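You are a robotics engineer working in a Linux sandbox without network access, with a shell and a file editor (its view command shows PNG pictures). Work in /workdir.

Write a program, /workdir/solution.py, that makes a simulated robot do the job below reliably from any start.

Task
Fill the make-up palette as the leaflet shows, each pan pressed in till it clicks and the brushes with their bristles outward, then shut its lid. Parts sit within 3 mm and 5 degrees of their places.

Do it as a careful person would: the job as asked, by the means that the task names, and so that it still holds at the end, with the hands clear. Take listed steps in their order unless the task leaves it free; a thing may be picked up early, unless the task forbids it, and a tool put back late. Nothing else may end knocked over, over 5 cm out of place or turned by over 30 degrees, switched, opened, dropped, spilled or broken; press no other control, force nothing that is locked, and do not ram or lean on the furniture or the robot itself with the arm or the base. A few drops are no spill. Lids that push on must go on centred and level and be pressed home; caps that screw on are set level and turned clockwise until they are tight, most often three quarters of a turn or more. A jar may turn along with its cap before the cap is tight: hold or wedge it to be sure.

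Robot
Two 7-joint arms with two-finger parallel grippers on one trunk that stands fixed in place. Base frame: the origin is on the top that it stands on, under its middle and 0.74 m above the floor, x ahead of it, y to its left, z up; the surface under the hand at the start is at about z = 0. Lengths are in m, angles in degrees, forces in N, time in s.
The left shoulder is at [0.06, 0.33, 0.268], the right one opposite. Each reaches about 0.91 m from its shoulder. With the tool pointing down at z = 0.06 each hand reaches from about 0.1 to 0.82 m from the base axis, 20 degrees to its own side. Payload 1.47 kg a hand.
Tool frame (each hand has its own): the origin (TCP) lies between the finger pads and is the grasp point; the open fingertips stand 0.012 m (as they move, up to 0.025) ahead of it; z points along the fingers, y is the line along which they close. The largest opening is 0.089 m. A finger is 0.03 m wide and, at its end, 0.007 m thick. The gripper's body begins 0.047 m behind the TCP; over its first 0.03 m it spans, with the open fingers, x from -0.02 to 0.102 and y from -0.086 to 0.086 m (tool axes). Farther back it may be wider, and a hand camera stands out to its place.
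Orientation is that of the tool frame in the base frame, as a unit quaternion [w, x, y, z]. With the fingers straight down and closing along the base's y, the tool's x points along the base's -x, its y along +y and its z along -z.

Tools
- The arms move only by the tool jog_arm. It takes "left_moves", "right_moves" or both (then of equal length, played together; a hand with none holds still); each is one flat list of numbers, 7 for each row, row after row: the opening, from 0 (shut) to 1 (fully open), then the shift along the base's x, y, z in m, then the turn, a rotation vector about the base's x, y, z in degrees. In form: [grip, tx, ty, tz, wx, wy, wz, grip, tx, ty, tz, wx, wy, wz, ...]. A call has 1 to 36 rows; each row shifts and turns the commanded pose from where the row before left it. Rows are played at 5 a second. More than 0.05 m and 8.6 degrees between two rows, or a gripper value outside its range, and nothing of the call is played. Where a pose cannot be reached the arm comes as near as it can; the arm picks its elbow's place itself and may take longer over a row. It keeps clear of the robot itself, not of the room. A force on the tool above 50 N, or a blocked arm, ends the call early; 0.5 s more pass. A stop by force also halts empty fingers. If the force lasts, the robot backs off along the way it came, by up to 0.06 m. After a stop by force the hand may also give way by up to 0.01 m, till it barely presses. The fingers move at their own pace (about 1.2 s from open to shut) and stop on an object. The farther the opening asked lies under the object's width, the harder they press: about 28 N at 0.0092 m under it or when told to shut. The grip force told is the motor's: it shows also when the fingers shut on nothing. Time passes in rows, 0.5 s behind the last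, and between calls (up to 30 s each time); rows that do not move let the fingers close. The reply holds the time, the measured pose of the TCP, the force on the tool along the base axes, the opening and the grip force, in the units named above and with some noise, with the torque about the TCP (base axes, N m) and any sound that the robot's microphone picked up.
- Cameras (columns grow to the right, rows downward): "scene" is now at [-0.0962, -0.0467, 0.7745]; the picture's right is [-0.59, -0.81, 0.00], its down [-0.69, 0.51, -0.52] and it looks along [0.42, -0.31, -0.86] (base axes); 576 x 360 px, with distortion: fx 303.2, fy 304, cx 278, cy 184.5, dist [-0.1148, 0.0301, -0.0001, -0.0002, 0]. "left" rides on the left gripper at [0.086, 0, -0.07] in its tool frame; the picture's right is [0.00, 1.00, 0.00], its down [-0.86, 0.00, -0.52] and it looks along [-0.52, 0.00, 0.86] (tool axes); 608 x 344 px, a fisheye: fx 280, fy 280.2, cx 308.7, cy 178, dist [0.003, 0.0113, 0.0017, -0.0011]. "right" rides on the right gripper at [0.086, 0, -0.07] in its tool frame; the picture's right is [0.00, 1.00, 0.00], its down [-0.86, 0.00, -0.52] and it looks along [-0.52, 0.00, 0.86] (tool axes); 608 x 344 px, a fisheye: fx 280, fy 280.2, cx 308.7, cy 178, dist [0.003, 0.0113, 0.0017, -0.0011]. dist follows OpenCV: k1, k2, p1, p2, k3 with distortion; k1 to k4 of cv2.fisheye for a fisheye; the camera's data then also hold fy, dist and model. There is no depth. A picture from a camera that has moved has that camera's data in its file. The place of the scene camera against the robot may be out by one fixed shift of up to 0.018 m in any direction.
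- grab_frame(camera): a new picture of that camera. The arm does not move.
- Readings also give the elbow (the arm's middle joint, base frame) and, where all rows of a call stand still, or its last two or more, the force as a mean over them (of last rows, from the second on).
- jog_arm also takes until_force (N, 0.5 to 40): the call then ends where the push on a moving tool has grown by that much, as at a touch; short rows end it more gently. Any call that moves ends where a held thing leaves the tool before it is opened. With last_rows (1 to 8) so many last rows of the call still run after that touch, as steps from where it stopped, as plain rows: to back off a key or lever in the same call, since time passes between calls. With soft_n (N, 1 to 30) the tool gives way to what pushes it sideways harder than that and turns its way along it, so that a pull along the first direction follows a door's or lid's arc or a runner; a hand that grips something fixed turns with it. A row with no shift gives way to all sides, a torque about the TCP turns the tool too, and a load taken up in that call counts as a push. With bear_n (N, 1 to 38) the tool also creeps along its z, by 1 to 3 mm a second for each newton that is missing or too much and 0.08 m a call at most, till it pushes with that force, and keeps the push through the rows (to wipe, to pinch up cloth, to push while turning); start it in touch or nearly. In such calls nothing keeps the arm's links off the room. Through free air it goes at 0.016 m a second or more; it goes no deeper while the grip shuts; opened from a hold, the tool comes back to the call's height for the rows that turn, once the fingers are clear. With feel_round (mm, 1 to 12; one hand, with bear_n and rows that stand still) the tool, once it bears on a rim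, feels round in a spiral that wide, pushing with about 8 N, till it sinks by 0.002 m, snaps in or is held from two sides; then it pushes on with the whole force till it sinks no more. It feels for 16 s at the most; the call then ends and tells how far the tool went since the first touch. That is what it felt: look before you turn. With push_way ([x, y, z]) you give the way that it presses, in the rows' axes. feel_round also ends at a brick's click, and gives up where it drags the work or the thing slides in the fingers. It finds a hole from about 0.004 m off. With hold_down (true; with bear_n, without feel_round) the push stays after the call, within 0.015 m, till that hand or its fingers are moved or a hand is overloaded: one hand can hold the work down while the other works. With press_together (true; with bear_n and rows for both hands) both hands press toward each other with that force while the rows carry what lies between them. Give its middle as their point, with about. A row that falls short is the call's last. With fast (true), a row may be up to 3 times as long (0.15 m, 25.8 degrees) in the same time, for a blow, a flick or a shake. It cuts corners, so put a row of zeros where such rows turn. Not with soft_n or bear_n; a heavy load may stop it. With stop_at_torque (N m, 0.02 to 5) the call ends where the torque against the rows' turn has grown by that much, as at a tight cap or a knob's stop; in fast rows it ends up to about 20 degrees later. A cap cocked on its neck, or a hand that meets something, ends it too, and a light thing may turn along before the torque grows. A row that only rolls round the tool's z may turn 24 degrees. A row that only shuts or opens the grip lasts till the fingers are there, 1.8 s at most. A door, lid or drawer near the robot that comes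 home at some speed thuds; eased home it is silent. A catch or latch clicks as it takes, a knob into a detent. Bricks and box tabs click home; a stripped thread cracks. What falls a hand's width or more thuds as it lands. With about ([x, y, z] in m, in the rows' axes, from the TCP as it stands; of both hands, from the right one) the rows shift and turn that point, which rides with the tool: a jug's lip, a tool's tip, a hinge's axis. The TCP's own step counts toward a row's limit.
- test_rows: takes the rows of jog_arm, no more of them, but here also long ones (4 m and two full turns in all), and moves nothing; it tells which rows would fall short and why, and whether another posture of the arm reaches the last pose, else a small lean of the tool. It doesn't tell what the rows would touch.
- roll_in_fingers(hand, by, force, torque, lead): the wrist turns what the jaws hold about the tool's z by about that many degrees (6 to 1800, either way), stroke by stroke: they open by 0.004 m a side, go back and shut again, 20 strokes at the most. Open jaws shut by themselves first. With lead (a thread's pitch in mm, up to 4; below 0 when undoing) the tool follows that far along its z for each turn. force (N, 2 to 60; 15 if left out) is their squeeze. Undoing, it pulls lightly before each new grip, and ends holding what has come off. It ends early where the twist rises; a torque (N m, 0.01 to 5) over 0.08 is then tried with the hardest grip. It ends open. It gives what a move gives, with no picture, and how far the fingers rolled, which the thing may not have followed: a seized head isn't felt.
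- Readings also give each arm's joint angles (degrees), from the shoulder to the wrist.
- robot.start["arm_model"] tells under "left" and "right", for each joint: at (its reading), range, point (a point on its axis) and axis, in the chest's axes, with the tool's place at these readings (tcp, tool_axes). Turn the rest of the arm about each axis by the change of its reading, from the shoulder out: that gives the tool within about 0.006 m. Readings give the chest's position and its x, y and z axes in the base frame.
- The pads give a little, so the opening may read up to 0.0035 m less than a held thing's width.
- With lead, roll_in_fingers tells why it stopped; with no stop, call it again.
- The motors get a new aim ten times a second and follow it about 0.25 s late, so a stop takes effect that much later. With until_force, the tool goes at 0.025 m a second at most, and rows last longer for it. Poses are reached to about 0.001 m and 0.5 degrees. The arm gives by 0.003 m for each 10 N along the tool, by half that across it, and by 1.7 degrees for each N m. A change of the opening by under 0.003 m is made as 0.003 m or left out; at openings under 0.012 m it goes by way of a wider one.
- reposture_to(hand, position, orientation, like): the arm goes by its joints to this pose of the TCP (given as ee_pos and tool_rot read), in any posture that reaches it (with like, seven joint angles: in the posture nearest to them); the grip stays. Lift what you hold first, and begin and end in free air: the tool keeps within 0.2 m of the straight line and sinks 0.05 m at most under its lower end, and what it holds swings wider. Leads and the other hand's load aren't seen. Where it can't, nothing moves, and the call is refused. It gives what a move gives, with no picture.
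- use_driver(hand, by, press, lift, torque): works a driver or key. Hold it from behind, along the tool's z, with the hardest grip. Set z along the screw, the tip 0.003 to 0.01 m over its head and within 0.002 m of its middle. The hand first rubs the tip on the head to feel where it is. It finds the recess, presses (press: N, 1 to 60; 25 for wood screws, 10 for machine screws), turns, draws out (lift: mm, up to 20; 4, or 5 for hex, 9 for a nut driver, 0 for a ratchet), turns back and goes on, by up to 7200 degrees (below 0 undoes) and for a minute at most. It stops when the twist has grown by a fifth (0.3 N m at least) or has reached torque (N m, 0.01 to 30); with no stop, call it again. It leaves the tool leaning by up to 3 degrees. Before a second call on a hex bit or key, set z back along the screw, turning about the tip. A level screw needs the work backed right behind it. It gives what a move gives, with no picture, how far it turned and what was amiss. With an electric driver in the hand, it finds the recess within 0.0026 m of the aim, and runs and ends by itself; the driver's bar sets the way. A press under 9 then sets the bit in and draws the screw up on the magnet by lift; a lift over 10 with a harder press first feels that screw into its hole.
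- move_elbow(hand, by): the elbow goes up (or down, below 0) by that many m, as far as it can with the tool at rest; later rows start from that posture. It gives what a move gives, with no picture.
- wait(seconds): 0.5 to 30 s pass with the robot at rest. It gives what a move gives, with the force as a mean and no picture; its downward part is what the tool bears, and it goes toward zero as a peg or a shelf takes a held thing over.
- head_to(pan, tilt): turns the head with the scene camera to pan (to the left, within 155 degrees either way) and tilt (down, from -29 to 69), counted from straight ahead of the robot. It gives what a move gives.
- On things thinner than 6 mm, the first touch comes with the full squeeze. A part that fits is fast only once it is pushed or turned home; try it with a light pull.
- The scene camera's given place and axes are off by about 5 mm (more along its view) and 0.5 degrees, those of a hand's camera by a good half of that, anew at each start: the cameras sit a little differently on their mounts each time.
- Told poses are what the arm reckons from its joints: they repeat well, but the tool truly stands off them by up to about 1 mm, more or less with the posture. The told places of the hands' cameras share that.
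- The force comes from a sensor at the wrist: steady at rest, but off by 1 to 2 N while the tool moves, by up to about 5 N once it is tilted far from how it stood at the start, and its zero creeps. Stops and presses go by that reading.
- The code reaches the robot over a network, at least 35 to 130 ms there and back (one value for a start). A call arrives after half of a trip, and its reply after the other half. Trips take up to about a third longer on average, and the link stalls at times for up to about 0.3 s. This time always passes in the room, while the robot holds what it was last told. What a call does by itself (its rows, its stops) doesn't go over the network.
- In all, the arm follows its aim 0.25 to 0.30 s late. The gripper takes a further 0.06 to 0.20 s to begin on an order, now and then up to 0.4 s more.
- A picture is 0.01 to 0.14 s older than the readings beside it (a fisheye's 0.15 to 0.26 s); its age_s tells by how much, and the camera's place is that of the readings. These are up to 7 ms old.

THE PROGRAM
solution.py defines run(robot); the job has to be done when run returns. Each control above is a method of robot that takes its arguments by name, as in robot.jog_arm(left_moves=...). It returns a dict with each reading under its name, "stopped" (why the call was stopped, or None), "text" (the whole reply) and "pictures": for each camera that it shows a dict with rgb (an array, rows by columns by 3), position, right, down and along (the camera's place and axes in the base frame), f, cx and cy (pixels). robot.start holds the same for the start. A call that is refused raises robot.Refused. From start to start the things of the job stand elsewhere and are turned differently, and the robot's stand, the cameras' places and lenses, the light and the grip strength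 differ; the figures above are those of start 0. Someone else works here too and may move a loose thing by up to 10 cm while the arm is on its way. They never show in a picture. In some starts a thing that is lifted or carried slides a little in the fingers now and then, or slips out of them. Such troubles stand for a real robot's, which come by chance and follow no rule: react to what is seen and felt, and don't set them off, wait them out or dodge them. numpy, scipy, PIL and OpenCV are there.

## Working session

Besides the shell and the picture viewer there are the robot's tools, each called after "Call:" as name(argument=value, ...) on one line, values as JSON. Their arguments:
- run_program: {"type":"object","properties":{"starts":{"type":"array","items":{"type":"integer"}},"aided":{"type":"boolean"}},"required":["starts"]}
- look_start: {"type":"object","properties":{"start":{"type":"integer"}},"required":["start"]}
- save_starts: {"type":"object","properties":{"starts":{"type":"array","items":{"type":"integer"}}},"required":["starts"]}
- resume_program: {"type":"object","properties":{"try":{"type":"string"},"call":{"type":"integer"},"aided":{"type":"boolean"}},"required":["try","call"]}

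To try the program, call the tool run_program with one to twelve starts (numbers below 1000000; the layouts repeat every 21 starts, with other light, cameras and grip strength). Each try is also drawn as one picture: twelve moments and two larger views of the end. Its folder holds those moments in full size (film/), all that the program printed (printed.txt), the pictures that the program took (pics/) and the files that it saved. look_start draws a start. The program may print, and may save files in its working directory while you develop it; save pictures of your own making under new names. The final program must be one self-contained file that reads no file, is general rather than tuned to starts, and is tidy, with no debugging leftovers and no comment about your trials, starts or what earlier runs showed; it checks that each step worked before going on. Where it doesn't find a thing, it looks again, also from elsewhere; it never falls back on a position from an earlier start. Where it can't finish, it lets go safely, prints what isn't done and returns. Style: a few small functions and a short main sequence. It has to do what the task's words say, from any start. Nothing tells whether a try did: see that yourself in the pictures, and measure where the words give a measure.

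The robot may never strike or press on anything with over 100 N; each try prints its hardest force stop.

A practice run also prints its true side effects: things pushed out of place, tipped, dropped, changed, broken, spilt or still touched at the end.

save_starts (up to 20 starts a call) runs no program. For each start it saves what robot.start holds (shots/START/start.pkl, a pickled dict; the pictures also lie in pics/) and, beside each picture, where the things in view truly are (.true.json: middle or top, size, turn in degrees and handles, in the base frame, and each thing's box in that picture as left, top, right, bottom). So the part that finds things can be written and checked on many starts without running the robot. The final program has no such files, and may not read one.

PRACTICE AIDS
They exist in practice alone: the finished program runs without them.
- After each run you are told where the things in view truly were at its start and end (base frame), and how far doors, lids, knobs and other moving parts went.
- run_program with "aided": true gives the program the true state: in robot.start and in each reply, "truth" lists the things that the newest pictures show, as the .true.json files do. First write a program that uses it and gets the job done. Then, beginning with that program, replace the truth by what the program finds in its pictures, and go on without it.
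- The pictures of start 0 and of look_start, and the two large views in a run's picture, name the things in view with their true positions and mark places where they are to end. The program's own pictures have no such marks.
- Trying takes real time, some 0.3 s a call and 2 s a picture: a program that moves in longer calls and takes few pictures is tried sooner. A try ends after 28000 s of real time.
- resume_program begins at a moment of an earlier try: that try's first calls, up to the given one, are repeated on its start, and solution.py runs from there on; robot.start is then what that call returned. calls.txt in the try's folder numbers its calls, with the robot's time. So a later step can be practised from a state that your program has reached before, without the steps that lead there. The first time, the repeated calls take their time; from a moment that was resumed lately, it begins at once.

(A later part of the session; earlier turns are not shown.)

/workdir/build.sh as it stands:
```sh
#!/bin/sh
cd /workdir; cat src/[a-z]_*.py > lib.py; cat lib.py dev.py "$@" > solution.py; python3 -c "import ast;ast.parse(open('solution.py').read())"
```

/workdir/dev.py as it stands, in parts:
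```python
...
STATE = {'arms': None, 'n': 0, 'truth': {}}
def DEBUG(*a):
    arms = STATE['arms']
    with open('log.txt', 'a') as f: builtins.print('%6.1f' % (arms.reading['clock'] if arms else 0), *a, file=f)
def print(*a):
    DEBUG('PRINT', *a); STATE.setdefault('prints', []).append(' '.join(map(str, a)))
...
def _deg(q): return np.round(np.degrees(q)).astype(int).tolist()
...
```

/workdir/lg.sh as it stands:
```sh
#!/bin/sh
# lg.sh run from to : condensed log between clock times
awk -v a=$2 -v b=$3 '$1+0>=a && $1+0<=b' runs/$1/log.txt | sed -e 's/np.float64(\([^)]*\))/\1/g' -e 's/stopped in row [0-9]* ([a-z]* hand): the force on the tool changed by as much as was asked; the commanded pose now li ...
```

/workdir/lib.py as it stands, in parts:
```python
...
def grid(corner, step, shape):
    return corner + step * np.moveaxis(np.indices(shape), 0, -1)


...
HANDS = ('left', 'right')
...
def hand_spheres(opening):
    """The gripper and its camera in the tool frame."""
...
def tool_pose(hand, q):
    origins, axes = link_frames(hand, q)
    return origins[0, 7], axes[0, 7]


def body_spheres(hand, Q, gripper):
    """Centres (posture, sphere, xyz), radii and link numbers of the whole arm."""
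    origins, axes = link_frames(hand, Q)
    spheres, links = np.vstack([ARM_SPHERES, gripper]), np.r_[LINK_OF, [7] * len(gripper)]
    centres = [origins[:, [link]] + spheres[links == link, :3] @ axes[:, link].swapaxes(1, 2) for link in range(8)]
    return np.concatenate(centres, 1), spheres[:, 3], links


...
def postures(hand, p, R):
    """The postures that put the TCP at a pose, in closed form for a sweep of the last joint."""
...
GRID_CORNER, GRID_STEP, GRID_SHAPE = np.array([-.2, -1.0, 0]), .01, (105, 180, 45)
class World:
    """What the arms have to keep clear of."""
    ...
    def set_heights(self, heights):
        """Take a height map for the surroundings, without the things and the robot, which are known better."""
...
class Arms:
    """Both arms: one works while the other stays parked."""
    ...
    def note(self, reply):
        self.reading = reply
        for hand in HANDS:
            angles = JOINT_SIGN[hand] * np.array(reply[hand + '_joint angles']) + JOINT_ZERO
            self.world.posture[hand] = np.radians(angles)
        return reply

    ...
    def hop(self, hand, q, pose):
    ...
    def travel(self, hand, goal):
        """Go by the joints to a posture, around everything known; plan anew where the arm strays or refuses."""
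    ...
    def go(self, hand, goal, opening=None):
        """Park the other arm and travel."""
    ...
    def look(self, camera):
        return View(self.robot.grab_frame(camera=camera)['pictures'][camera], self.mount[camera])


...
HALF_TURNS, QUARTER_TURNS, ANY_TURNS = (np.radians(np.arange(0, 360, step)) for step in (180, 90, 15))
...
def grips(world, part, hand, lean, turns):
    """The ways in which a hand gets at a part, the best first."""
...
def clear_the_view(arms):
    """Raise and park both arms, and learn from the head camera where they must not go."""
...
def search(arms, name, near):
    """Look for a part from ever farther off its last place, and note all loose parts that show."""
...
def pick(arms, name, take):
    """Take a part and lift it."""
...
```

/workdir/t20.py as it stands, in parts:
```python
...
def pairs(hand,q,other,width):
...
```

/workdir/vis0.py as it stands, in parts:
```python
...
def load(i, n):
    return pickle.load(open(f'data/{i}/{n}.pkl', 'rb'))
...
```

Call:
run_program(starts=[0,13,3], aided=true)

```text
start 0: the program ran to its end; ended at 269 s after 212 calls; force stops 1, the hardest at 50 N; side effects: lip pot was pushed out of place; lip panel rack was pushed out of place; picture: runs/022_start0/film.png
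truly, at the start (base frame, m): make-up palette middle [0.279, -0.269, 0.007], turned -84.0 degrees; pink eye brush middle [0.391, -0.011, 0.005], turned -121.0 degrees; white eye brush middle [0.328, -0.606, 0.005], turned 36.0 degrees; champagne eye shadow pan middle [0.342, -0.495, 0.006], turned 13.0 degrees; gilt eye shadow pan middle [0.041, -0.136, 0.006], turned -178.0 degrees; copper eye shadow pan middle [0.161, -0.374, 0.006], turned -166.0 degrees; cocoa eye shadow pan middle [0.168, 0.064, 0.006], turned 139.0 degrees; plum eye shadow pan middle [0.283, 0.048, 0.006], turned 149.0 degrees; frost eye shadow pan middle [0.05, -0.451, 0.006], turned -108.0 degrees; slate eye shadow pan middle [0.389, -0.102, 0.006], turned 6.0 degrees; moss eye shadow pan middle [0.41, -0.532, 0.006], turned -177.0 degrees; lagoon eye shadow pan middle [0.22, -0.524, 0.006], turned 28.0 degrees; navy eye shadow pan middle [0.11, -0.191, 0.006], turned 138.0 degrees; petal blush pan middle [0.141, -0.597, 0.006], turned -133.0 degrees; poppy blush pan middle [0.144, -0.003, 0.006], turned -153.0 degrees; header card middle [0.401, 0.175, 0.104], turned -90.0 degrees
truly, at the end (base frame, m): make-up palette middle [0.279, -0.269, 0.007], turned -84.0 degrees; pink eye brush middle [0.391, -0.011, 0.005], turned -121.0 degrees; white eye brush middle [0.328, -0.606, 0.005], turned 36.0 degrees; champagne eye shadow pan middle [0.342, -0.495, 0.006], turned 13.0 degrees; gilt eye shadow pan middle [0.041, -0.136, 0.006], turned -178.0 degrees; copper eye shadow pan middle [0.161, -0.374, 0.006], turned -166.0 degrees; cocoa eye shadow pan middle [0.168, 0.064, 0.006], turned 139.0 degrees; plum eye shadow pan middle [0.283, 0.048, 0.006], turned 149.0 degrees; frost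 eye shadow pan middle [0.05, -0.451, 0.006], turned -108.0 degrees; slate eye shadow pan middle [0.389, -0.102, 0.006], turned 6.0 degrees; moss eye shadow pan middle [0.41, -0.532, 0.006], turned -177.0 degrees; lagoon eye shadow pan middle [0.22, -0.524, 0.006], turned 28.0 degrees; navy eye shadow pan middle [0.11, -0.191, 0.006], turned 138.0 degrees; poppy blush pan middle [0.144, -0.003, 0.006], turned -153.0 degrees; make-up palette lid middle [0.408, -0.256, 0.052], turned to 140.0 degrees (shut 0.0, open 140.0); stepped side panel middle [0.189, 0.177, 0.058], turned -90.0 degrees
truly, parts that move: make-up palette lid turns from 0 (shut) to 140 (open) degrees: 140 at the start, 140 to 140 on the way, 140 at the end
1 mishaps; stopped (right hand): the force on the tool passed its limit at 50 N (the readings are from after the stop); the commanded pose is now the measured one
real 536 clock 263.3 pics 5

start 13: the program ran to its end; ended at 158 s after 137 calls; force stops 0; side effects: none; picture: runs/022_start13/film.png
truly, at the start (base frame, m): make-up palette middle [0.286, -0.197, 0.007], turned -84.0 degrees; pink eye brush middle [0.327, 0.021, 0.005], turned -175.0 degrees; white eye brush middle [0.306, -0.509, 0.005], turned -99.0 degrees; champagne eye shadow pan middle [0.329, -0.414, 0.006], turned 114.0 degrees; gilt eye shadow pan middle [0.115, 0.166, 0.006], turned -108.0 degrees; copper eye shadow pan middle [0.061, -0.195, 0.006], turned 111.0 degrees; cocoa eye shadow pan middle [0.481, 0.015, 0.006], turned 5.0 degrees; plum eye shadow pan middle [0.172, 0.098, 0.006], turned 85.0 degrees; frost eye shadow pan middle [0.245, -0.504, 0.006], turned -111.0 degrees; slate eye shadow pan middle [0.059, -0.083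, 0.006], turned -105.0 degrees; moss eye shadow pan middle [0.455, -0.359, 0.006], turned -104.0 degrees; lagoon eye shadow pan middle [0.161, -0.368, 0.006], turned 31.0 degrees; navy eye shadow pan middle [0.17, -0.184, 0.006], turned 148.0 degrees; petal blush pan middle [0.158, -0.528, 0.006], turned 70.0 degrees; poppy blush pan middle [0.24, 0.061, 0.006], turned -179.0 degrees; make-up palette lid middle [0.415, -0.185, 0.052], turned to 140.0 degrees (shut 0.0, open 140.0)
truly, at the end (base frame, m): make-up palette middle [0.286, -0.197, 0.007], turned -84.0 degrees; pink eye brush middle [0.327, 0.021, 0.005], turned -175.0 degrees; white eye brush middle [0.306, -0.509, 0.005], turned -99.0 degrees; champagne eye shadow pan middle [0.329, -0.414, 0.006], turned 114.0 degrees; gilt eye shadow pan middle [0.115, 0.166, 0.006], turned -108.0 degrees; copper eye shadow pan middle [0.061, -0.195, 0.006], turned 111.0 degrees; cocoa eye shadow pan middle [0.481, 0.015, 0.006], turned 5.0 degrees; plum eye shadow pan middle [0.172, 0.098, 0.006], turned 85.0 degrees; frost eye shadow pan middle [0.245, -0.504, 0.006], turned -111.0 degrees; slate eye shadow pan middle [0.059, -0.083, 0.006], turned -105.0 degrees; moss eye shadow pan middle [0.455, -0.359, 0.006], turned -104.0 degrees; lagoon eye shadow pan middle [0.161, -0.368, 0.006], turned 31.0 degrees; navy eye shadow pan middle [0.17, -0.184, 0.006], turned 148.0 degrees; poppy blush pan middle [0.24, 0.061, 0.006], turned -179.0 degrees; stepped side panel middle [0.294, 0.235, 0.058], turned -90.0 degrees; stepped side panel middle [0.294, 0.315, 0.058], turned -90.0 degrees
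truly, parts that move: make-up palette lid turns from 0 (shut) to 140 (open) degrees: 140 at the start, 140 to 140 on the way, 140 at the end
1 mishaps; stopped (left hand): the arm was blocked (arm near the other arm); the commanded pose is now the measured one
real 313 clock 155.1 pics 5

start 3: the program ran to its end; ended at 117 s after 83 calls; force stops 0; side effects: none; picture: runs/022_start3/film.png
truly, at the start (base frame, m): make-up palette middle [0.254, -0.156, 0.007], turned -93.0 degrees; pink eye brush middle [0.001, 0.172, 0.005], turned 28.0 degrees; white eye brush middle [0.147, -0.199, 0.005], turned 78.0 degrees; champagne eye shadow pan middle [0.36, -0.331, 0.006], turned 103.0 degrees; gilt eye shadow pan middle [0.213, 0.117, 0.006], turned -1.0 degrees; copper eye shadow pan middle [0.403, -0.423, 0.006], turned 62.0 degrees; cocoa eye shadow pan middle [0.373, 0.048, 0.006], turned 155.0 degrees; plum eye shadow pan middle [0.268, 0.116, 0.006], turned 147.0 degrees; frost eye shadow pan middle [0.271, -0.394, 0.006], turned 98.0 degrees; slate eye shadow pan middle [0.157, 0.054, 0.006], turned 137.0 degrees; moss eye shadow pan middle [0.156, -0.395, 0.006], turned 164.0 degrees; lagoon eye shadow pan middle [0.198, -0.338, 0.006], turned -175.0 degrees; navy eye shadow pan middle [0.271, 0.006, 0.006], turned 37.0 degrees; petal blush pan middle [0.316, -0.504, 0.006], turned 165.0 degrees; poppy blush pan middle [0.1, -0.023, 0.006], turned -175.0 degrees; make-up palette lid middle [0.384, -0.164, 0.052], turned to 140.0 degrees (shut 0.0, open 140.0)
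truly, at the end (base frame, m): make-up palette middle [0.254, -0.156, 0.007], turned -93.0 degrees; pink eye brush middle [0.001, 0.172, 0.005], turned 28.0 degrees; white eye brush middle [0.147, -0.199, 0.005], turned 78.0 degrees; champagne eye shadow pan middle [0.36, -0.331, 0.006], turned 103.0 degrees; gilt eye shadow pan middle [0.213, 0.117, 0.006], turned -1.0 degrees; copper eye shadow pan middle [0.403, -0.423, 0.006], turned 62.0 degrees; cocoa eye shadow pan middle [0.373, 0.048, 0.006], turned 155.0 degrees; plum eye shadow pan middle [0.268, 0.116, 0.006], turned 147.0 degrees; frost eye shadow pan middle [0.271, -0.394, 0.006], turned 98.0 degrees; slate eye shadow pan middle [0.157, 0.054, 0.006], turned 137.0 degrees; lagoon eye shadow pan middle [0.198, -0.338, 0.006], turned -175.0 degrees; navy eye shadow pan middle [0.271, 0.006, 0.006], turned 37.0 degrees; petal blush pan middle [0.316, -0.504, 0.006], turned 165.0 degrees; poppy blush pan middle [0.1, -0.023, 0.006], turned -175.0 degrees; white tier bar middle [0.189, 0.6, 0.009], turned -90.0 degrees; stepped side panel middle [0.294, 0.365, 0.058], turned -90.0 degrees
truly, parts that move: make-up palette lid turns from 0 (shut) to 140 (open) degrees: 140 at the start, 140 to 140 on the way, 140 at the end
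0 mishaps; the left arm found no way
real 261 clock 113.9 pics 5
```

```bash
cd /workdir && grep -h -B3 "TEST\|PRINT" runs/022_start0/log.txt runs/022_start13/log.txt runs/022_start3/log.txt | cut -c1-210 | head -44; grep -h probes runs/022_start*/log.txt | tail -30 | awk '{printf "%s ", $3}'
```

```text
  25.9   hop right [100, 9, -81, 30, 15, 81, 90] [ 0.191 -0.251  0.082] dev 2 T 1.7 True w 0.0295 
  26.7   jog right 0 None {} p [0.1908, -0.2505, 0.0819] off  F [0.2, 0.2, 0.1] w 0.0295 
  28.9   hop right [67, -8, -26, 23, 20, 70, 22] [ 0.131 -0.159  0.081] dev 2 T 2.2 True w 0.0295 
  28.9 TEST [65, -8, -24, 23, 20, 70, 22]
  31.1   hop right [100, 9, -81, 30, 15, 81, 90] [ 0.191 -0.251  0.082] dev 2 T 2.2 True w 0.0295 
  31.1 TEST [98, 7, -79, 30, 14, 81, 91]
--
 144.0 REFUSED reposture_to it found no way there; nothing moved
 144.0   strayed to [64, -34, -2, 24, 8, 70, 36] it found no way there; nothing moved
 144.0   hop right [73, 34, 0, 97, 20, 102, -153] [0.104 0.135 0.17 ] dev 189 T 0.0 False w 0.0175 
 144.0 PRINT the right arm found no way
--
 215.5   hop right [73, 2, -12, 71, -6, 75, -117] [0.303 0.065 0.262] dev 0 T 6.6 True w 0.0497 
 217.1   strayed to [72, 34, -5, 110, -2, 78, -85] 
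 217.1   hop right [71, 47, -2, 122, 1, 75, -72] [0.299 0.301 0.17 ] dev 13 T 1.6 stopped (right hand): the force on the tool passed its limit at 50 N (the readings are from after the stop); the commanded pose 
 217.1 PRINT stopped (right hand): the force on the tool passed its limit at 50 N (the readings are from after the stop); the commanded pose is now the measured one
--
  76.3 REFUSED reposture_to it found no way there; nothing moved
  76.3   strayed to [97, 5, -2, 58, 8, 49, -59] it found no way there; nothing moved
  76.3   hop right [91, 11, 2, 61, 39, 45, -93] [-0.044  0.201  0.17 ] dev 33 T 0.0 False w 0.0177 
  76.3 PRINT the right arm found no way
  82.4   strayed to [92, -7, -4, 61, -2, 56, -52] 
  82.4   hop right [65, -2, -8, 82, 5, 68, -58] [0.335 0.125 0.385] dev 26 T 6.1 stopped (left hand): the arm was blocked (arm near the other arm); the commanded pose is now the measured one w 0.0177 {'stopped'
  82.4 PRINT stopped (left hand): the arm was blocked (arm near the other arm); the commanded pose is now the measured one
--
  76.1 probes 36 142.32785177230835
  85.6   hop left [118, -29, 12, 25, -15, 84, 150] [0.009 0.507 0.17 ] dev 1 T 9.5 True w 0.0383 
  85.6 probes 42 165.24935269355774
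  85.6 PRINT the left arm found no way
51 65 70 79 79 81 88 94 108 122 4 8 22 26 40 41 42 56 57 62 76 8 19 24 28 30 36 42 49 54 
```

```bash
cd /workdir && cat > t23.py <<'EOF'
import pickle,re,glob,collections
from lib import *
from t20 import pairs
P=[p for f in sorted(glob.glob('runs/02[2-9]_start*/probes2.pkl')) for p in pickle.load(open(f,'rb'))]
rows=[]; B=[]
for hand,post,width,poses,track,centre,text in P:
    m=re.search(r'fall short: row ([\d, ]+) \(row (\d+): ([^;]*); short by ([\d.]+) m and ([\d.]+)',text)
    if not m: print('free all'); continue
    sh=[int(x)-1 for x in m[1].split(',')]
    if 'meet' not in m[3] or sh[0]<3: rows.append((('x',m[3][:20],sh[0]),)); continue
    k=sh[0]; other=post[HANDS[hand=='left']]
    o=pairs(hand,track[k],other,width); key=min(o,key=lambda k:o[k][0]); c=o[key][1]
    rest=sorted(v[0] for v in o.values())[1]
    g=hand_spheres(width)[o[key][2]] if key[2]==7 else np.zeros(4)
    B.append((hand,track[k],other,width,centre,float(m[4])))
    rows.append((key,round(o[key][0]*1e3),'short %s'%m[4],'next %d'%(rest*1e3),'z %.3f'%c[2],'az %d'%np.degrees(np.arctan2(*(c-centre)[1::-1])),np.round(g*1e3).astype(int).tolist()))
pickle.dump(B,open('boundary.pkl','wb'))
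print(collections.Counter(r[0] if r[0][0]!='x' else 'x' for r in rows))
G=collections.defaultdict(list)
for r in rows:
    if len(r)>1: G[r[0],tuple(np.abs(r[6])[[0,3]]) if r[6][3] else ()].append(r)
for k in sorted(G):
    print(k[0],[int(v) for v in k[1]],' '.join('%d@%s/%s'%(r[1],r[5][3:],r[4][3:-1]) for r in sorted(G[k],key=lambda r:int(r[5][3:])))[:520])
EOF
python3 t23.py; grep -n " 78[0-9]\.[0-9] s" runs/020_start2/calls.txt
```

```text
free all
free all
free all
free all
free all
free all
free all
free all
free all
free all
free all
free all
free all
free all
free all
free all
free all
free all
free all
free all
free all
free all
free all
free all
free all
free all
free all
free all
free all
free all
free all
free all
free all
free all
Counter({('oth', 0, 7): 92, ('own', 0, 7): 83, ('mast', 0, 7): 19, ('own', 1, 7): 8, ('own', 2, 5): 7, 'x': 5, ('oth', 2, 7): 3, ('oth', 1, 7): 1})
('mast', 0, 7) [10, 6] -2@-42/.03 0@-18/.03
('mast', 0, 7) [12, 4] -4@-24/.02 -1@-23/.02 -8@-2/.06 -9@7/.06 -9@12/.06 -8@22/.06 -13@36/.06 0@110/.02 -2@119/.03 -2@120/.03 -2@128/.02 0@136/.02 -2@141/.03 -2@144/.03
('mast', 0, 7) [42, 24] -10@2/.14
('mast', 0, 7) [93, 24] -5@140/.15 -8@141/.15
('oth', 0, 7) [0, 14] 10@-42/.09 12@-36/.11 25@-35/.06 21@-27/.06 24@-11/.04 28@0/.06 29@3/.06 24@15/.06 19@22/.05 21@23/.06 23@39/.06 19@66/.05
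('oth', 0, 7) [0, 17] 14@-88/.11 45@-82/.08 1@-74/.13 19@-73/.08 21@-61/.13 38@-37/.09 22@-30/.07 30@-18/.09 26@-15/.05 21@-14/.07 23@-11/.08 26@-9/.08 24@-4/.08 28@6/.08 29@6/.08 25@11/.06 22@12/.05 14@15/.12 29@18/.07 25@26/.07 15@57/.06
('oth', 0, 7) [0, 22] 6@-104/.11 20@-89/.12 4@-76/.10 5@-68/.08
('oth', 0, 7) [12, 4] 4@-83/.07 14@-67/.02 8@-62/.02 10@-60/.03 13@-56/.07 15@-54/.02 8@-37/.02 17@-32/.06 17@-30/.03 23@-27/.03 14@-27/.02 18@-22/.03 16@-18/.02 20@-13/.02 14@-3/.02 23@-2/.03 22@0/.07 23@1/.06 14@1/.02 13@4/.02 15@8/.02 19@11/.02 15@14/.02 20@17/.07 20@26/.06 18@26/.06 14@30/.02 19@32/.03 19@36/.06 10@42/.02 13@50/.03 10@58/.07 10@62/.06 11@66/.03
('oth', 0, 7) [42, 24] -9@-71/.13 32@-68/.12
('oth', 0, 7) [93, 24] 0@-109/.13 -8@-90/.15 -3@-86/.18 -3@-82/.18 5@-76/.15 6@-74/.15 5@-71/.15 -8@-60/.15 10@-45/.15 0@-36/.15 -1@-35/.11 -4@-34/.15 -7@-23/.15 -1@-16/.15 13@-6/.15 2@-4/.13 9@6/.15 -8@62/.15 -11@82/.15
('oth', 1, 7) [93, 24] 17@1/.19
('oth', 2, 7) [93, 24] 11@54/.20 7@60/.20 -7@83/.19
('own', 0, 7) [0, 14] 17@31/.09 17@31/.06 12@45/.06 15@46/.10 18@52/.06 12@53/.10 6@63/.10 10@70/.10 14@75/.06 11@79/.06 11@86/.06 12@87/.10 9@93/.06 8@96/.09 9@97/.09 9@99/.06 12@106/.06 4@108/.09 10@109/.09 0@112/.10 14@115/.06 3@122/.10 22@136/.06 6@141/.10 24@143/.06 18@149/.09 6@157/.05 8@157/.06 1@160/.04 1@164/.06 -12@169/.04 0@170/.06
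('own', 0, 7) [0, 17] 9@94/.11 21@143/.10
('own', 0, 7) [4, 12] -9@172/.04
('own', 0, 7) [10, 6] 6@89/.08 7@102/.08 10@109/.08
('own', 0, 7) [12, 4] 20@-27/.07 21@9/.07 19@27/.07 17@39/.07 15@40/.07 12@57/.07 9@69/.07 8@74/.07 8@75/.07 10@75/.02 6@76/.07 5@80/.02 5@83/.07 5@84/.07 5@84/.07 3@85/.07 5@86/.07 2@89/.07 4@93/.07 2@94/.07 4@104/.07 7@106/.07 6@107/.07 5@109/.07 3@112/.02 15@116/.07 13@118/.07 12@118/.07 18@132/.07 11@160/.05
('own', 0, 7) [93, 24] 16@20/.15 19@33/.15 -8@41/.15 12@69/.15 0@87/.15 9@92/.15 1@96/.15 6@98/.15 19@102/.15 8@106/.15 13@108/.15 8@116/.15 10@119/.15 11@122/.15 11@123/.15
('own', 1, 7) [93, 24] 0@76/.19 0@92/.19 -1@95/.19 0@109/.19 -1@111/.19 3@114/.19 -2@136/.19 2@141/.19
('own', 2, 5) [] 15@-159/.39 3@-157/.38 -1@-146/.37 -1@-126/.38 9@110/.40 14@131/.39 12@145/.39
459:459 781.6 s reposture_to
460:460 784.0 s reposture_to
461:461 786.9 s reposture_to
462:462 789.1 s jog_arm
```

```bash
cd /workdir && cat > x_res.py <<'EOF'

def _run(robot):
    world = World(); arms = Arms(robot, world)
    builtins.print(_deg(world.posture['right']), _deg(world.posture['left']), robot.start['right_ee_pos'], robot.start['text'][:300])
    arms.look('scene'); arms.look('right'); arms.note(robot.head_to(pan=-70, tilt=45)); arms.look('scene')
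EOF
./build.sh x_res.py
```

```text
(no output)
```

Call:
resume_program(try="020_start2", call=460, aided=true)

```text
start 2: the program ran to its end; ended at 776 s after 4 calls; force stops 0; side effects: palette lagoon is still touched; picture: runs/023_start2/film.png
truly, at the start (base frame, m): make-up palette middle [0.251, -0.084, 0.007], turned -88.0 degrees; pink eye brush middle [0.352, 0.128, 0.005], turned 170.0 degrees; white eye brush middle [0.283, -0.338, 0.005], turned 107.0 degrees; champagne eye shadow pan middle [0.451, -0.416, 0.006], turned -34.0 degrees; gilt eye shadow pan middle [0.014, 0.127, 0.006], turned 166.0 degrees; copper eye shadow pan middle [0.082, -0.202, 0.006], turned 39.0 degrees; cocoa eye shadow pan middle [0.126, 0.251, 0.006], turned -32.0 degrees; plum eye shadow pan middle [0.138, 0.096, 0.006], turned 62.0 degrees; frost eye shadow pan middle [0.402, -0.23, 0.006], turned -9.0 degrees; slate eye shadow pan middle [0.061, -0.111, 0.006], turned 0.0 degrees; moss eye shadow pan middle [0.293, -0.433, 0.006], turned 9.0 degrees; lagoon eye shadow pan middle [0.382, -0.398, 0.006], turned 95.0 degrees; navy eye shadow pan middle [0.508, 0.093, 0.006], turned 155.0 degrees; petal blush pan middle [0.186, -0.379, 0.006], turned 114.0 degrees; poppy blush pan middle [0.308, 0.222, 0.006], turned 25.0 degrees; make-up palette lid middle [0.381, -0.08, 0.052], turned to 140.0 degrees (shut 0.0, open 140.0)
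truly, at the end (base frame, m): make-up palette middle [0.259, -0.048, 0.013], turned -89.0 degrees; pink eye brush middle [0.352, 0.128, 0.005], turned 170.0 degrees; white eye brush middle [0.283, -0.338, 0.005], turned 107.0 degrees; champagne eye shadow pan middle [0.294, 0.056, 0.006], turned -86.0 degrees; gilt eye shadow pan middle [0.297, 0.015, 0.024], turned 92.0 degrees; copper eye shadow pan middle [0.299, -0.056, 0.02], turned -88.0 degrees; cocoa eye shadow pan middle [0.124, 0.248, 0.006], turned -34.0 degrees; plum eye shadow pan middle [0.301, -0.138, 0.015], turned 2.0 degrees; frost eye shadow pan middle [0.218, 0.013, 0.024], turned -179.0 degrees; slate eye shadow pan middle [0.257, 0.171, 0.006], turned -87.0 degrees; moss eye shadow pan middle [0.294, -0.433, 0.006], turned 9.0 degrees; lagoon eye shadow pan middle [0.156, -0.241, 0.059], turned -159.0 degrees; navy eye shadow pan middle [0.508, 0.093, 0.006], turned 155.0 degrees; petal blush pan middle [0.299, -0.191, 0.006], turned -174.0 degrees; poppy blush pan middle [0.308, 0.222, 0.006], turned 25.0 degrees; make-up palette lid middle [0.389, -0.047, 0.058], turned to 140.0 degrees (shut 0.0, open 140.0)
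truly, parts that move: make-up palette lid turns from 0 (shut) to 140 (open) degrees: 140 at the start, 139.8 to 140 on the way, 140 at the end
[96, -10, -72, 25, 2, 74, 98] [61, -20, -1, 75, 0, 95, 14] [0.1741, -0.2383, 0.0757] clock: 773.4
left_ee_pos: [0.2408, 0.6415, 0.4211]
left_tool_rot: [0.001, 0.922, 0.388, -0.001]
left_force: [0.0, -0.9, -0.6]
left_moment: [0.14, 0.01, 0.0]
left_width: 0.0381
left_gripper_force: 0.1
left_joint angles: [-60.7, -19.8, 0.6, 104.8, 0.3, 95.1, -14.4]
left_elbow: [0.0361, 0.2859, 0.5619]
0 mishaps; 
real 7 clock 775.5 pics 3
```

```bash
cd /workdir && python3 - <<'EOF'
from lib import *
a=np.array([100,9,-81,30,15,81,90.]); b=np.array([67,-8,-26,23,20,70,22.]); s=np.array([96,-10,-72,25,2,74,98.])
Q=np.degrees(postures('right',*tool_pose('right',np.radians(b))))
d=s-a
cs=(Q-a)@d/np.linalg.norm(Q-a,axis=1)/np.linalg.norm(d)
for i in np.argsort(-cs)[:4]: print(Q[i].round(),cs[i].round(2))
c,r,l=body_spheres('right',np.radians(s)[None],hand_spheres(.03)); print([(k,round((c[0,:,1]-r)[l==k].min(),3)) for k in range(8)])
c,r,l=body_spheres('right',np.radians(a)[None],hand_spheres(.03)); print([(k,round((c[0,:,1]-r)[l==k].min(),3)) for k in range(8)])
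print(tool_pose('right',np.radians(s)))
# nearby solutions
near=Q[abs(Q-b).max(1)<60]; print(near[np.argsort(near[:,0])].round())
EOF
grep -n " 77[0-9]\.[0-9] s" runs/023_start2/calls.txt | head; ./lg.sh 020_start2 760 769 150
```

```text
[121. -93. -91.  27. -48.  95.  90.] 0.73
[121. -98. -91.  28. -51.  99.  93.] 0.73
[121. -87. -91.  27. -46.  91.  87.] 0.73
[ 121. -104.  -91.   28.  -53.  103.   96.] 0.73
[(0, np.float64(-0.391)), (1, np.float64(-0.394)), (2, np.float64(-0.411)), (3, np.float64(-0.44)), (4, np.float64(-0.472)), (5, np.float64(-0.336)), (6, np.float64(-0.287)), (7, np.float64(-0.335))]
[(0, np.float64(-0.391)), (1, np.float64(-0.397)), (2, np.float64(-0.399)), (3, np.float64(-0.354)), (4, np.float64(-0.383)), (5, np.float64(-0.332)), (6, np.float64(-0.294)), (7, np.float64(-0.36))]
(array([ 0.17316506, -0.23525145,  0.07550922]), array([[ 0.29007059, -0.63628284, -0.71484488],
       [-0.9535937 , -0.25518638, -0.15980918],
       [-0.08073483,  0.72802751, -0.68077737]]))
[[ 29.  -7.  12.  23.  24.  72.  18.]
 [ 59.  -8. -18.  23.  21.  70.  21.]
 [ 80.  -9. -40.  23.  18.  69.  24.]
 [ 93. -12. -53.  23.  15.  68.  27.]
 [101. -15. -61.  22.  12.  68.  30.]
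 [106. -18. -67.  22.   8.  67.  33.]
 [110. -21. -71.  22.   5.  67.  36.]
 [112. -24. -74.  22.   2.  66.  39.]
 [114. -27. -77.  22.  -1.  66.  42.]
 [115. -31. -79.  22.  -4.  66.  45.]
 [117. -34. -81.  22.  -8.  67.  48.]
 [117. -37. -82.  22. -11.  67.  51.]
 [118. -41. -84.  23. -14.  68.  54.]
 [119. -44. -85.  23. -17.  69.  57.]
 [119. -48. -86.  23. -20.  70.  60.]]
459:459 771.0 s reposture_to
460:460 773.4 s reposture_to
461:461 773.4 s grab_frame
462:462 773.6 s grab_frame
463:463 775.5 s head_to
464:464 775.6 s grab_frame
 761.0 hop right [18, -26, 39, 56, 6, 89, -42] [ 0.224 -0.054 0.294] dev 0 T 1.8 True w 0.0381 
 763.0 hop right [49, -5, -16, 48, 15, 80, 17] [ 0.287 -0.112 0.172] dev 3 T 2.0 True w 0.0381 
 765.0 hop right [80, 16, -72, 40, 24, 71, 76] [ 0.323 -0.253 0.068] dev 1 T 2.0 True w 0.0381 
 767.0 hop right [111, 37, -127, 32, 34, 61, 135] [ 0.385 -0.399 0.165] dev 3 T 2.0 True w 0.0381 
 768.0 hop right [107, 29, -117, 27, 36, 48, 136] [ 0.385 -0.399 0.105] dev 3 T 1.0 True w 0.0381 
 768.0 look 97 sight right
 768.0 sight lagoon [ 0.3814 -0.3986 -0. ] err [-0.6 -0.6 -0. ] 0.2
```

```bash
cd /workdir && python3 - <<'EOF'
from lib import *
a=np.radians([100,9,-81,30,15,81,90.]); b=np.radians([67,-8,-26,23,20,70,22.]); s=np.radians([96,-10,-72,25,2,74,98.])
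(pa,Ra),(pb,Rb),(ps,Rs)=[tool_pose('right',q) for q in (a,b,s)]
rv=lambda A,B: Rotation.from_matrix(B@A.T).as_rotvec(degrees=True).round()
print(pa,pb,ps,rv(Ra,Rb),rv(Ra,Rs))
for t in np.linspace(0,1,6): print(tool_pose('right',a+(b-a)*t)[0].round(3), end=' ')
print()
w=World(); w.set_heights(np.zeros(GRID_SHAPE[:2]))
for t in np.linspace(0,1,6):
    c,r,l=body_spheres('right',(a+(b-a)*t)[None],hand_spheres(.03)); c=c[0]; D=cdist(c,c)-r[:,None]-r
    print({(i,j):int(D[l==i][:,l==j].min()*1e3) for i in range(8) for j in range(i+3,8) if D[l==i][:,l==j].min()<.11}, (c[:,2]-r)[l>3].min().round(3))
# does a straight joint line through s reach the target pose?
for k in np.arange(1,8,1.):
    q=a+(s-a)*k; p,R=tool_pose('right',q); print(k,np.degrees(q).round(),p.round(3),rv(Rb,R))
EOF
```

```text
[ 0.19076374 -0.25121986  0.08183075] [ 0.13065644 -0.15908701  0.08087779] [ 0.17316506 -0.23525145  0.07550922] [66.  4. 62.] [ 7. -3. 11.]
[ 0.191 -0.251  0.082] [ 0.175 -0.231  0.075] [ 0.161 -0.21   0.073] [ 0.149 -0.191  0.074] [ 0.138 -0.174  0.077] [ 0.131 -0.159  0.081] 
{(0, 7): 57, (1, 7): 86, (2, 5): 104} 0.05
{(0, 7): 56, (1, 7): 83, (2, 5): 102} 0.042
{(0, 7): 62, (1, 7): 83, (2, 5): 99} 0.039
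{(0, 7): 72, (1, 7): 87, (2, 5): 96} 0.04
{(0, 7): 83, (1, 7): 96, (2, 5): 93} 0.045
{(0, 7): 92, (1, 7): 106, (2, 5): 90} 0.052
1.0 [ 96. -10. -72.  25.   2.  74.  98.] [ 0.173 -0.235  0.076] [-57.  -9. -54.]
2.0 [ 92. -29. -63.  20. -11.  67. 106.] [ 0.177 -0.2    0.081] [-41. -16. -51.]
3.0 [ 88. -48. -54.  15. -24.  60. 114.] [ 0.197 -0.15   0.111] [-19. -25. -53.]
4.0 [ 84. -67. -45.  10. -37.  53. 122.] [ 0.224 -0.104  0.177] [  5. -33. -59.]
5.0 [ 80. -86. -36.   5. -50.  46. 130.] [ 0.241 -0.083  0.273] [ 32. -42. -67.]
6.0 [  76. -105.  -27.    0.  -63.   39.  138.] [ 0.237 -0.097  0.379] [ 60. -50. -74.]
7.0 [  72. -124.  -18.   -5.  -76.   32.  146.] [ 0.207 -0.137  0.469] [ 88. -60. -79.]
```

```bash
cd /workdir && python3 - <<'EOF'
import re,glob,numpy as np
D=[]
for f in sorted(glob.glob('runs/02[0-2]_start*/log.txt')):
    last={}
    for line in open(f):
        m=re.match(r'\s*([\d.]+)\s+hop (\w+) (\[[^\]]*\]) \[([^\]]*)\] dev (\d+) T ([\d.]+) (\w+)',line)
        if m:
            q=np.array(eval(m[3]))
            if m[2] in last: D.append((abs(q-last[m[2]])[6],m[7]))
            if m[7]=='True': last[m[2]]=q
print(len(D),sorted([d for d in D if d[0]>165]))
EOF
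cat > x_hop.py <<'EOF'

def _run(robot):
    world = World(); arms = Arms(robot, world); clear_the_view(arms)
    T = STATE['all']; world.palette = T['palette']; world.parts = {n: t for n, t in T.items() if n != 'palette'}
    gx, gy = np.moveaxis(grid(GRID_CORNER, GRID_STEP, GRID_SHAPE)[:, :, 0, :2], -1, 0)
    world.set_heights(np.where((gx > .5) | (gy > .05), .27, 0))
    rng = np.random.default_rng(0); h = 'right'
    z, a, b = np.radians([[104, 28, -107, 33, 35, 50, 139], [100, 9, -81, 30, 15, 81, 90], [67, -8, -26, 23, 20, 70, 22]])
    z = a + .25 * (z - a)
    for phase in range(2):
        if phase:
            part = world.parts['slate']; pick(arms, 'slate', grips(world, part, h, 0, QUARTER_TURNS)[0])
        arms.go(h, a, None if phase else .03)
        for k in range(14):
            for q in (z, a, b, a):
                q = q + rng.uniform(-1, 1, 7) * np.radians(.5 + k % 2); t0 = arms.reading['clock']; q0 = world.posture[h]
                ok = arms.hop(h, q, tool_pose(h, q)); dt = arms.reading['clock'] - t0
                DEBUG('RES', phase, _deg(q), _deg(world.posture[h] - q), round(dt, 1), ok)
                if not ok: arms.travel(h, q)
EOF
./build.sh x_hop.py
```

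```text
919 [(np.int64(168), 'True'), (np.int64(169), 'True'), (np.int64(173), 'True'), (np.int64(177), 'True'), (np.int64(179), 'True'), (np.int64(180), 'True'), (np.int64(182), 'True'), (np.int64(187), 'True'), (np.int64(189), 'False'), (np.int64(189), 'False'), (np.int64(189), 'False'), (np.int64(189), 'True'), (np.int64(195), 'True'), (np.int64(202), 'True'), (np.int64(219), 'True'), (np.int64(252), 'True'), (np.int64(265), 'True'), (np.int64(276), 'True'), (np.int64(279), 'True'), (np.int64(289), 'True'), (np.int64(291), 'False'), (np.int64(291), 'False'), (np.int64(291), 'False'), (np.int64(292), 'True'), (np.int64(298), 'True')]
```

Call:
run_program(starts=[0], aided=true)

```text
start 0: the program ran to its end; ended at 151 s after 95 calls; force stops 0; side effects: none; picture: runs/024_start0/film.png
truly, at the start (base frame, m): make-up palette middle [0.279, -0.269, 0.007], turned -84.0 degrees; pink eye brush middle [0.391, -0.011, 0.005], turned -121.0 degrees; white eye brush middle [0.328, -0.606, 0.005], turned 36.0 degrees; champagne eye shadow pan middle [0.342, -0.495, 0.006], turned 13.0 degrees; gilt eye shadow pan middle [0.041, -0.136, 0.006], turned -178.0 degrees; copper eye shadow pan middle [0.161, -0.374, 0.006], turned -166.0 degrees; cocoa eye shadow pan middle [0.168, 0.064, 0.006], turned 139.0 degrees; plum eye shadow pan middle [0.283, 0.048, 0.006], turned 149.0 degrees; frost eye shadow pan middle [0.05, -0.451, 0.006], turned -108.0 degrees; slate eye shadow pan middle [0.389, -0.102, 0.006], turned 6.0 degrees; moss eye shadow pan middle [0.41, -0.532, 0.006], turned -177.0 degrees; lagoon eye shadow pan middle [0.22, -0.524, 0.006], turned 28.0 degrees; navy eye shadow pan middle [0.11, -0.191, 0.006], turned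 138.0 degrees; petal blush pan middle [0.141, -0.597, 0.006], turned -133.0 degrees; poppy blush pan middle [0.144, -0.003, 0.006], turned -153.0 degrees; header card middle [0.401, 0.175, 0.104], turned -90.0 degrees
truly, at the end (base frame, m): make-up palette middle [0.279, -0.269, 0.007], turned -84.0 degrees; pink eye brush middle [0.391, -0.011, 0.005], turned -121.0 degrees; white eye brush middle [0.328, -0.606, 0.005], turned 36.0 degrees; champagne eye shadow pan middle [0.342, -0.495, 0.006], turned 13.0 degrees; gilt eye shadow pan middle [0.041, -0.136, 0.006], turned -178.0 degrees; copper eye shadow pan middle [0.161, -0.374, 0.006], turned -166.0 degrees; cocoa eye shadow pan middle [0.168, 0.064, 0.006], turned 139.0 degrees; plum eye shadow pan middle [0.283, 0.048, 0.006], turned 149.0 degrees; frost eye shadow pan middle [0.05, -0.451, 0.006], turned -108.0 degrees; slate eye shadow pan middle [0.129, -0.251, 0.006], turned 4.0 degrees; moss eye shadow pan middle [0.41, -0.532, 0.006], turned -177.0 degrees; lagoon eye shadow pan middle [0.22, -0.524, 0.006], turned 28.0 degrees; navy eye shadow pan middle [0.11, -0.191, 0.006], turned 138.0 degrees; poppy blush pan middle [0.144, -0.003, 0.006], turned -153.0 degrees; make-up palette lid middle [0.408, -0.256, 0.052], turned to 140.0 degrees (shut 0.0, open 140.0); stepped side panel middle [0.294, 0.135, 0.058], turned -90.0 degrees
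truly, parts that move: make-up palette lid turns from 0 (shut) to 140 (open) degrees: 140 at the start, 140 to 140 on the way, 140 at the end
Traceback (most recent call last):
  File "solution.py", line 1400, in run
    _run(robot)
    ~~~~^^^^^^^
  File "solution.py", line 1421, in _run
    ok = arms.hop(h, q, tool_pose(h, q)); dt = arms.reading['clock'] - t0
  File "solution.py", line 1366, in _new_hop
    res = _hop(self, hand, q, pose); return res
  File "solution.py", line 457, in hop
    raise Failed(reply['stopped'])
<run_path>.Failed: stopped (right hand): the held thing left the tool; the commanded pose is now the measured one

0 mishaps; 
real 180 clock 151.1 pics 6
```

```bash
cd /workdir && grep RES runs/024_start0/log.txt | awk '{printf "%s:%s ", $3, $(NF-1)}'; echo; grep RES runs/024_start0/log.txt | tail -9 | cut -c1-130; tail -22 runs/024_start0/log.txt | grep "hop \|strayed" | cut -c1-200; grep -h -A1 "hop.*False" runs/020_start7/log.txt runs/022_start0/log.txt | grep -c . ; grep -h -B1 "hop.*False" runs/020_start*/log.txt runs/022_start*/log.txt | grep -B1 False | grep -A1 True | grep hop | cut -c1-110 | head -24
```

```text
0:1.1 0:1.0 0:2.2 0:2.2 0:1.0 0:1.0 0:2.2 0:2.1 0:1.1 0:1.0 0:2.2 0:2.2 0:1.0 0:1.1 0:2.2 0:2.1 0:1.1 0:1.0 0:2.2 0:2.2 0:1.0 0:1.0 0:2.1 0:2.2 0:1.0 0:1.1 0:2.1 0:2.2 0:1.0 0:1.1 0:2.1 0:2.2 0:1.0 0:1.0 0:2.2 0:2.2 0:1.0 0:1.0 0:2.2 0:2.2 0:1.0 0:1.1 0:2.1 0:2.2 0:1.0 0:1.0 0:2.2 0:2.2 0:1.0 0:1.0 0:2.2 0:2.1 0:1.1 0:1.0 0:2.1 0:2.2 1:1.0 1:1.1 1:2.9 1:2.8 1:1.0 1:1.1 1:2.8 1:2.8 1:1.0 1:1.1 
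 134.0 RES 1 [100, 9, -81, 30, 15, 81, 90] [1, 1, -1, 0, 1, 0, -1] 1.1 True
 136.9 RES 1 [67, -8, -26, 23, 20, 70, 22] [-2, 0, 2, 0, 0, 0, 0] 2.9 True
 139.7 RES 1 [100, 9, -81, 30, 15, 81, 90] [-2, -1, 2, 0, -1, 0, 1] 2.8 True
 140.7 RES 1 [101, 13, -87, 30, 20, 73, 103] [0, 1, 0, 0, 1, 0, -1] 1.0 True
 141.8 RES 1 [101, 8, -81, 30, 15, 82, 90] [1, -1, -1, 0, 0, 0, 0] 1.1 True
 144.6 RES 1 [68, -8, -26, 22, 19, 71, 23] [-2, 0, 2, 0, 0, 0, 0] 2.8 True
 147.4 RES 1 [99, 10, -80, 30, 16, 81, 90] [-1, -3, 1, 0, -2, -1, 2] 2.8 True
 148.4 RES 1 [101, 13, -87, 31, 20, 73, 102] [0, 1, 0, 0, 1, 0, -1] 1.0 True
 149.5 RES 1 [100, 9, -81, 30, 15, 81, 90] [1, -1, -1, 0, -1, 0, 0] 1.1 True
 144.6   hop right [68, -8, -26, 22, 19, 71, 23] [ 0.124 -0.166  0.08 ] dev 2 T 2.8 True w 0.03 
 147.4   hop right [99, 10, -80, 30, 16, 81, 90] [ 0.192 -0.252  0.08 ] dev 2 T 2.8 True w 0.03 
 148.4   hop right [101, 13, -87, 31, 20, 73, 102] [ 0.244 -0.257  0.066] dev 0 T 1.0 True w 0.03 
 149.5   hop right [100, 9, -81, 30, 15, 81, 90] [ 0.187 -0.252  0.082] dev 0 T 1.1 True w 0.03 
 151.1   strayed to [98, -12, -76, 25, 0, 74, 99] 
 151.1   hop right [67, -8, -26, 23, 20, 70, 22] [ 0.133 -0.159  0.08 ] dev 77 T 1.6 stopped (right hand): the held thing left the tool; the commanded pose is now the measured one w 0.0 {'stopped': 's
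68
 510.2   hop right [17, -58, -45, 6, 105, -36, -86] [ 0.262 -0.511  0.12 ] dev 1 T 1.9 True w 0.03 
 510.2   hop right [33, -42, -21, 13, 47, 10, -61] [ 0.438 -0.233  0.239] dev 58 T 0.0 False w 0.03 
 543.2   hop right [4, -47, -7, 16, 82, -19, -52] [ 0.416 -0.491  0.331] dev 3 T 33.0 True w 0.03 
 543.2   hop right [-7, -37, 30, 26, 58, -3, -17] [ 0.504 -0.24   0.368] dev 39 T 0.0 False w 0.03 
 545.8   hop right [38, -38, -23, 77, 129, -57, -116] [ 0.416 -0.491  0.571] dev 1 T 2.6 True w 0.03 
 548.5   hop right [6, -21, 19, 65, 85, -21, -62] [ 0.564 -0.235  0.621] dev 76 T 2.7 False w 0.03 
 552.9   hop right [-45, 0, 78, 53, 53, 31, -14] [0.498 0.007 0.235] dev 8 T 1.9 True w 0.03 
 552.9   hop right [-57, 12, 101, 40, -2, 53, 47] [ 0.294 -0.06   0.107] dev 60 T 0.0 False w 0.03 
  19.8   hop right [-17, -47, 8, 89, 6, 107, 157] [ 0.258 -0.303  0.622] dev 1 T 2.4 True w 0.0889 
  19.8   hop right [-32, -74, 16, 38, 10, 124, 156] [ 0.125 -0.293  0.33 ] dev 51 T 0.0 False w 0.0889 
 917.8   hop right [45, -3, 0, 99, 0, 67, 145] [0.455 0.065 0.553] dev 4 T 1.7 True w 0.0381 
 917.8   hop right [91, 14, -1, 59, 0, 45, 135] [0.055 0.164 0.104] dev 50 T 0.0 False w 0.0381 
 917.8   hop right [91, 14, -1, 59, 0, 45, 105] [0.055 0.164 0.104] dev 50 T 0.0 False w 0.0381 
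 917.8   hop right [91, 14, -1, 59, 0, 45, 75] [0.055 0.164 0.104] dev 69 T 0.0 False w 0.0381 
 927.5   hop right [70, 22, 9, 70, 6, 84, 10] [0.103 0.051 0.107] dev 2 T 9.7 True w 0.0381 
 927.5   hop right [86, 14, 1, 58, 5, 49, -44] [0.069 0.142 0.096] dev 54 T 0.0 False w 0.0381 
 927.5   hop right [91, 14, -1, 59, 0, 45, -75] [0.055 0.164 0.104] dev 85 T 0.0 False w 0.0381 
 927.5   hop right [91, 14, -1, 59, 0, 45, -105] [0.055 0.164 0.104] dev 115 T 0.0 False w 0.0381 
 927.5   hop right [91, 14, -1, 59, 0, 45, -135] [0.055 0.164 0.104] dev 145 T 0.0 False w 0.0381 
 927.5   hop right [91, 14, -1, 59, 0, 45, 45] [0.055 0.164 0.104] dev 38 T 0.0 False w 0.0381 
 927.5   hop right [56, 10, 36, 63, -7, 54, -39] [0.055 0.164 0.164] dev 50 T 0.0 False w 0.0381 
 927.5   hop right [58, 17, 34, 59, -13, 46, 84] [0.055 0.164 0.104] dev 73 T 0.0 False w 0.0381 
```

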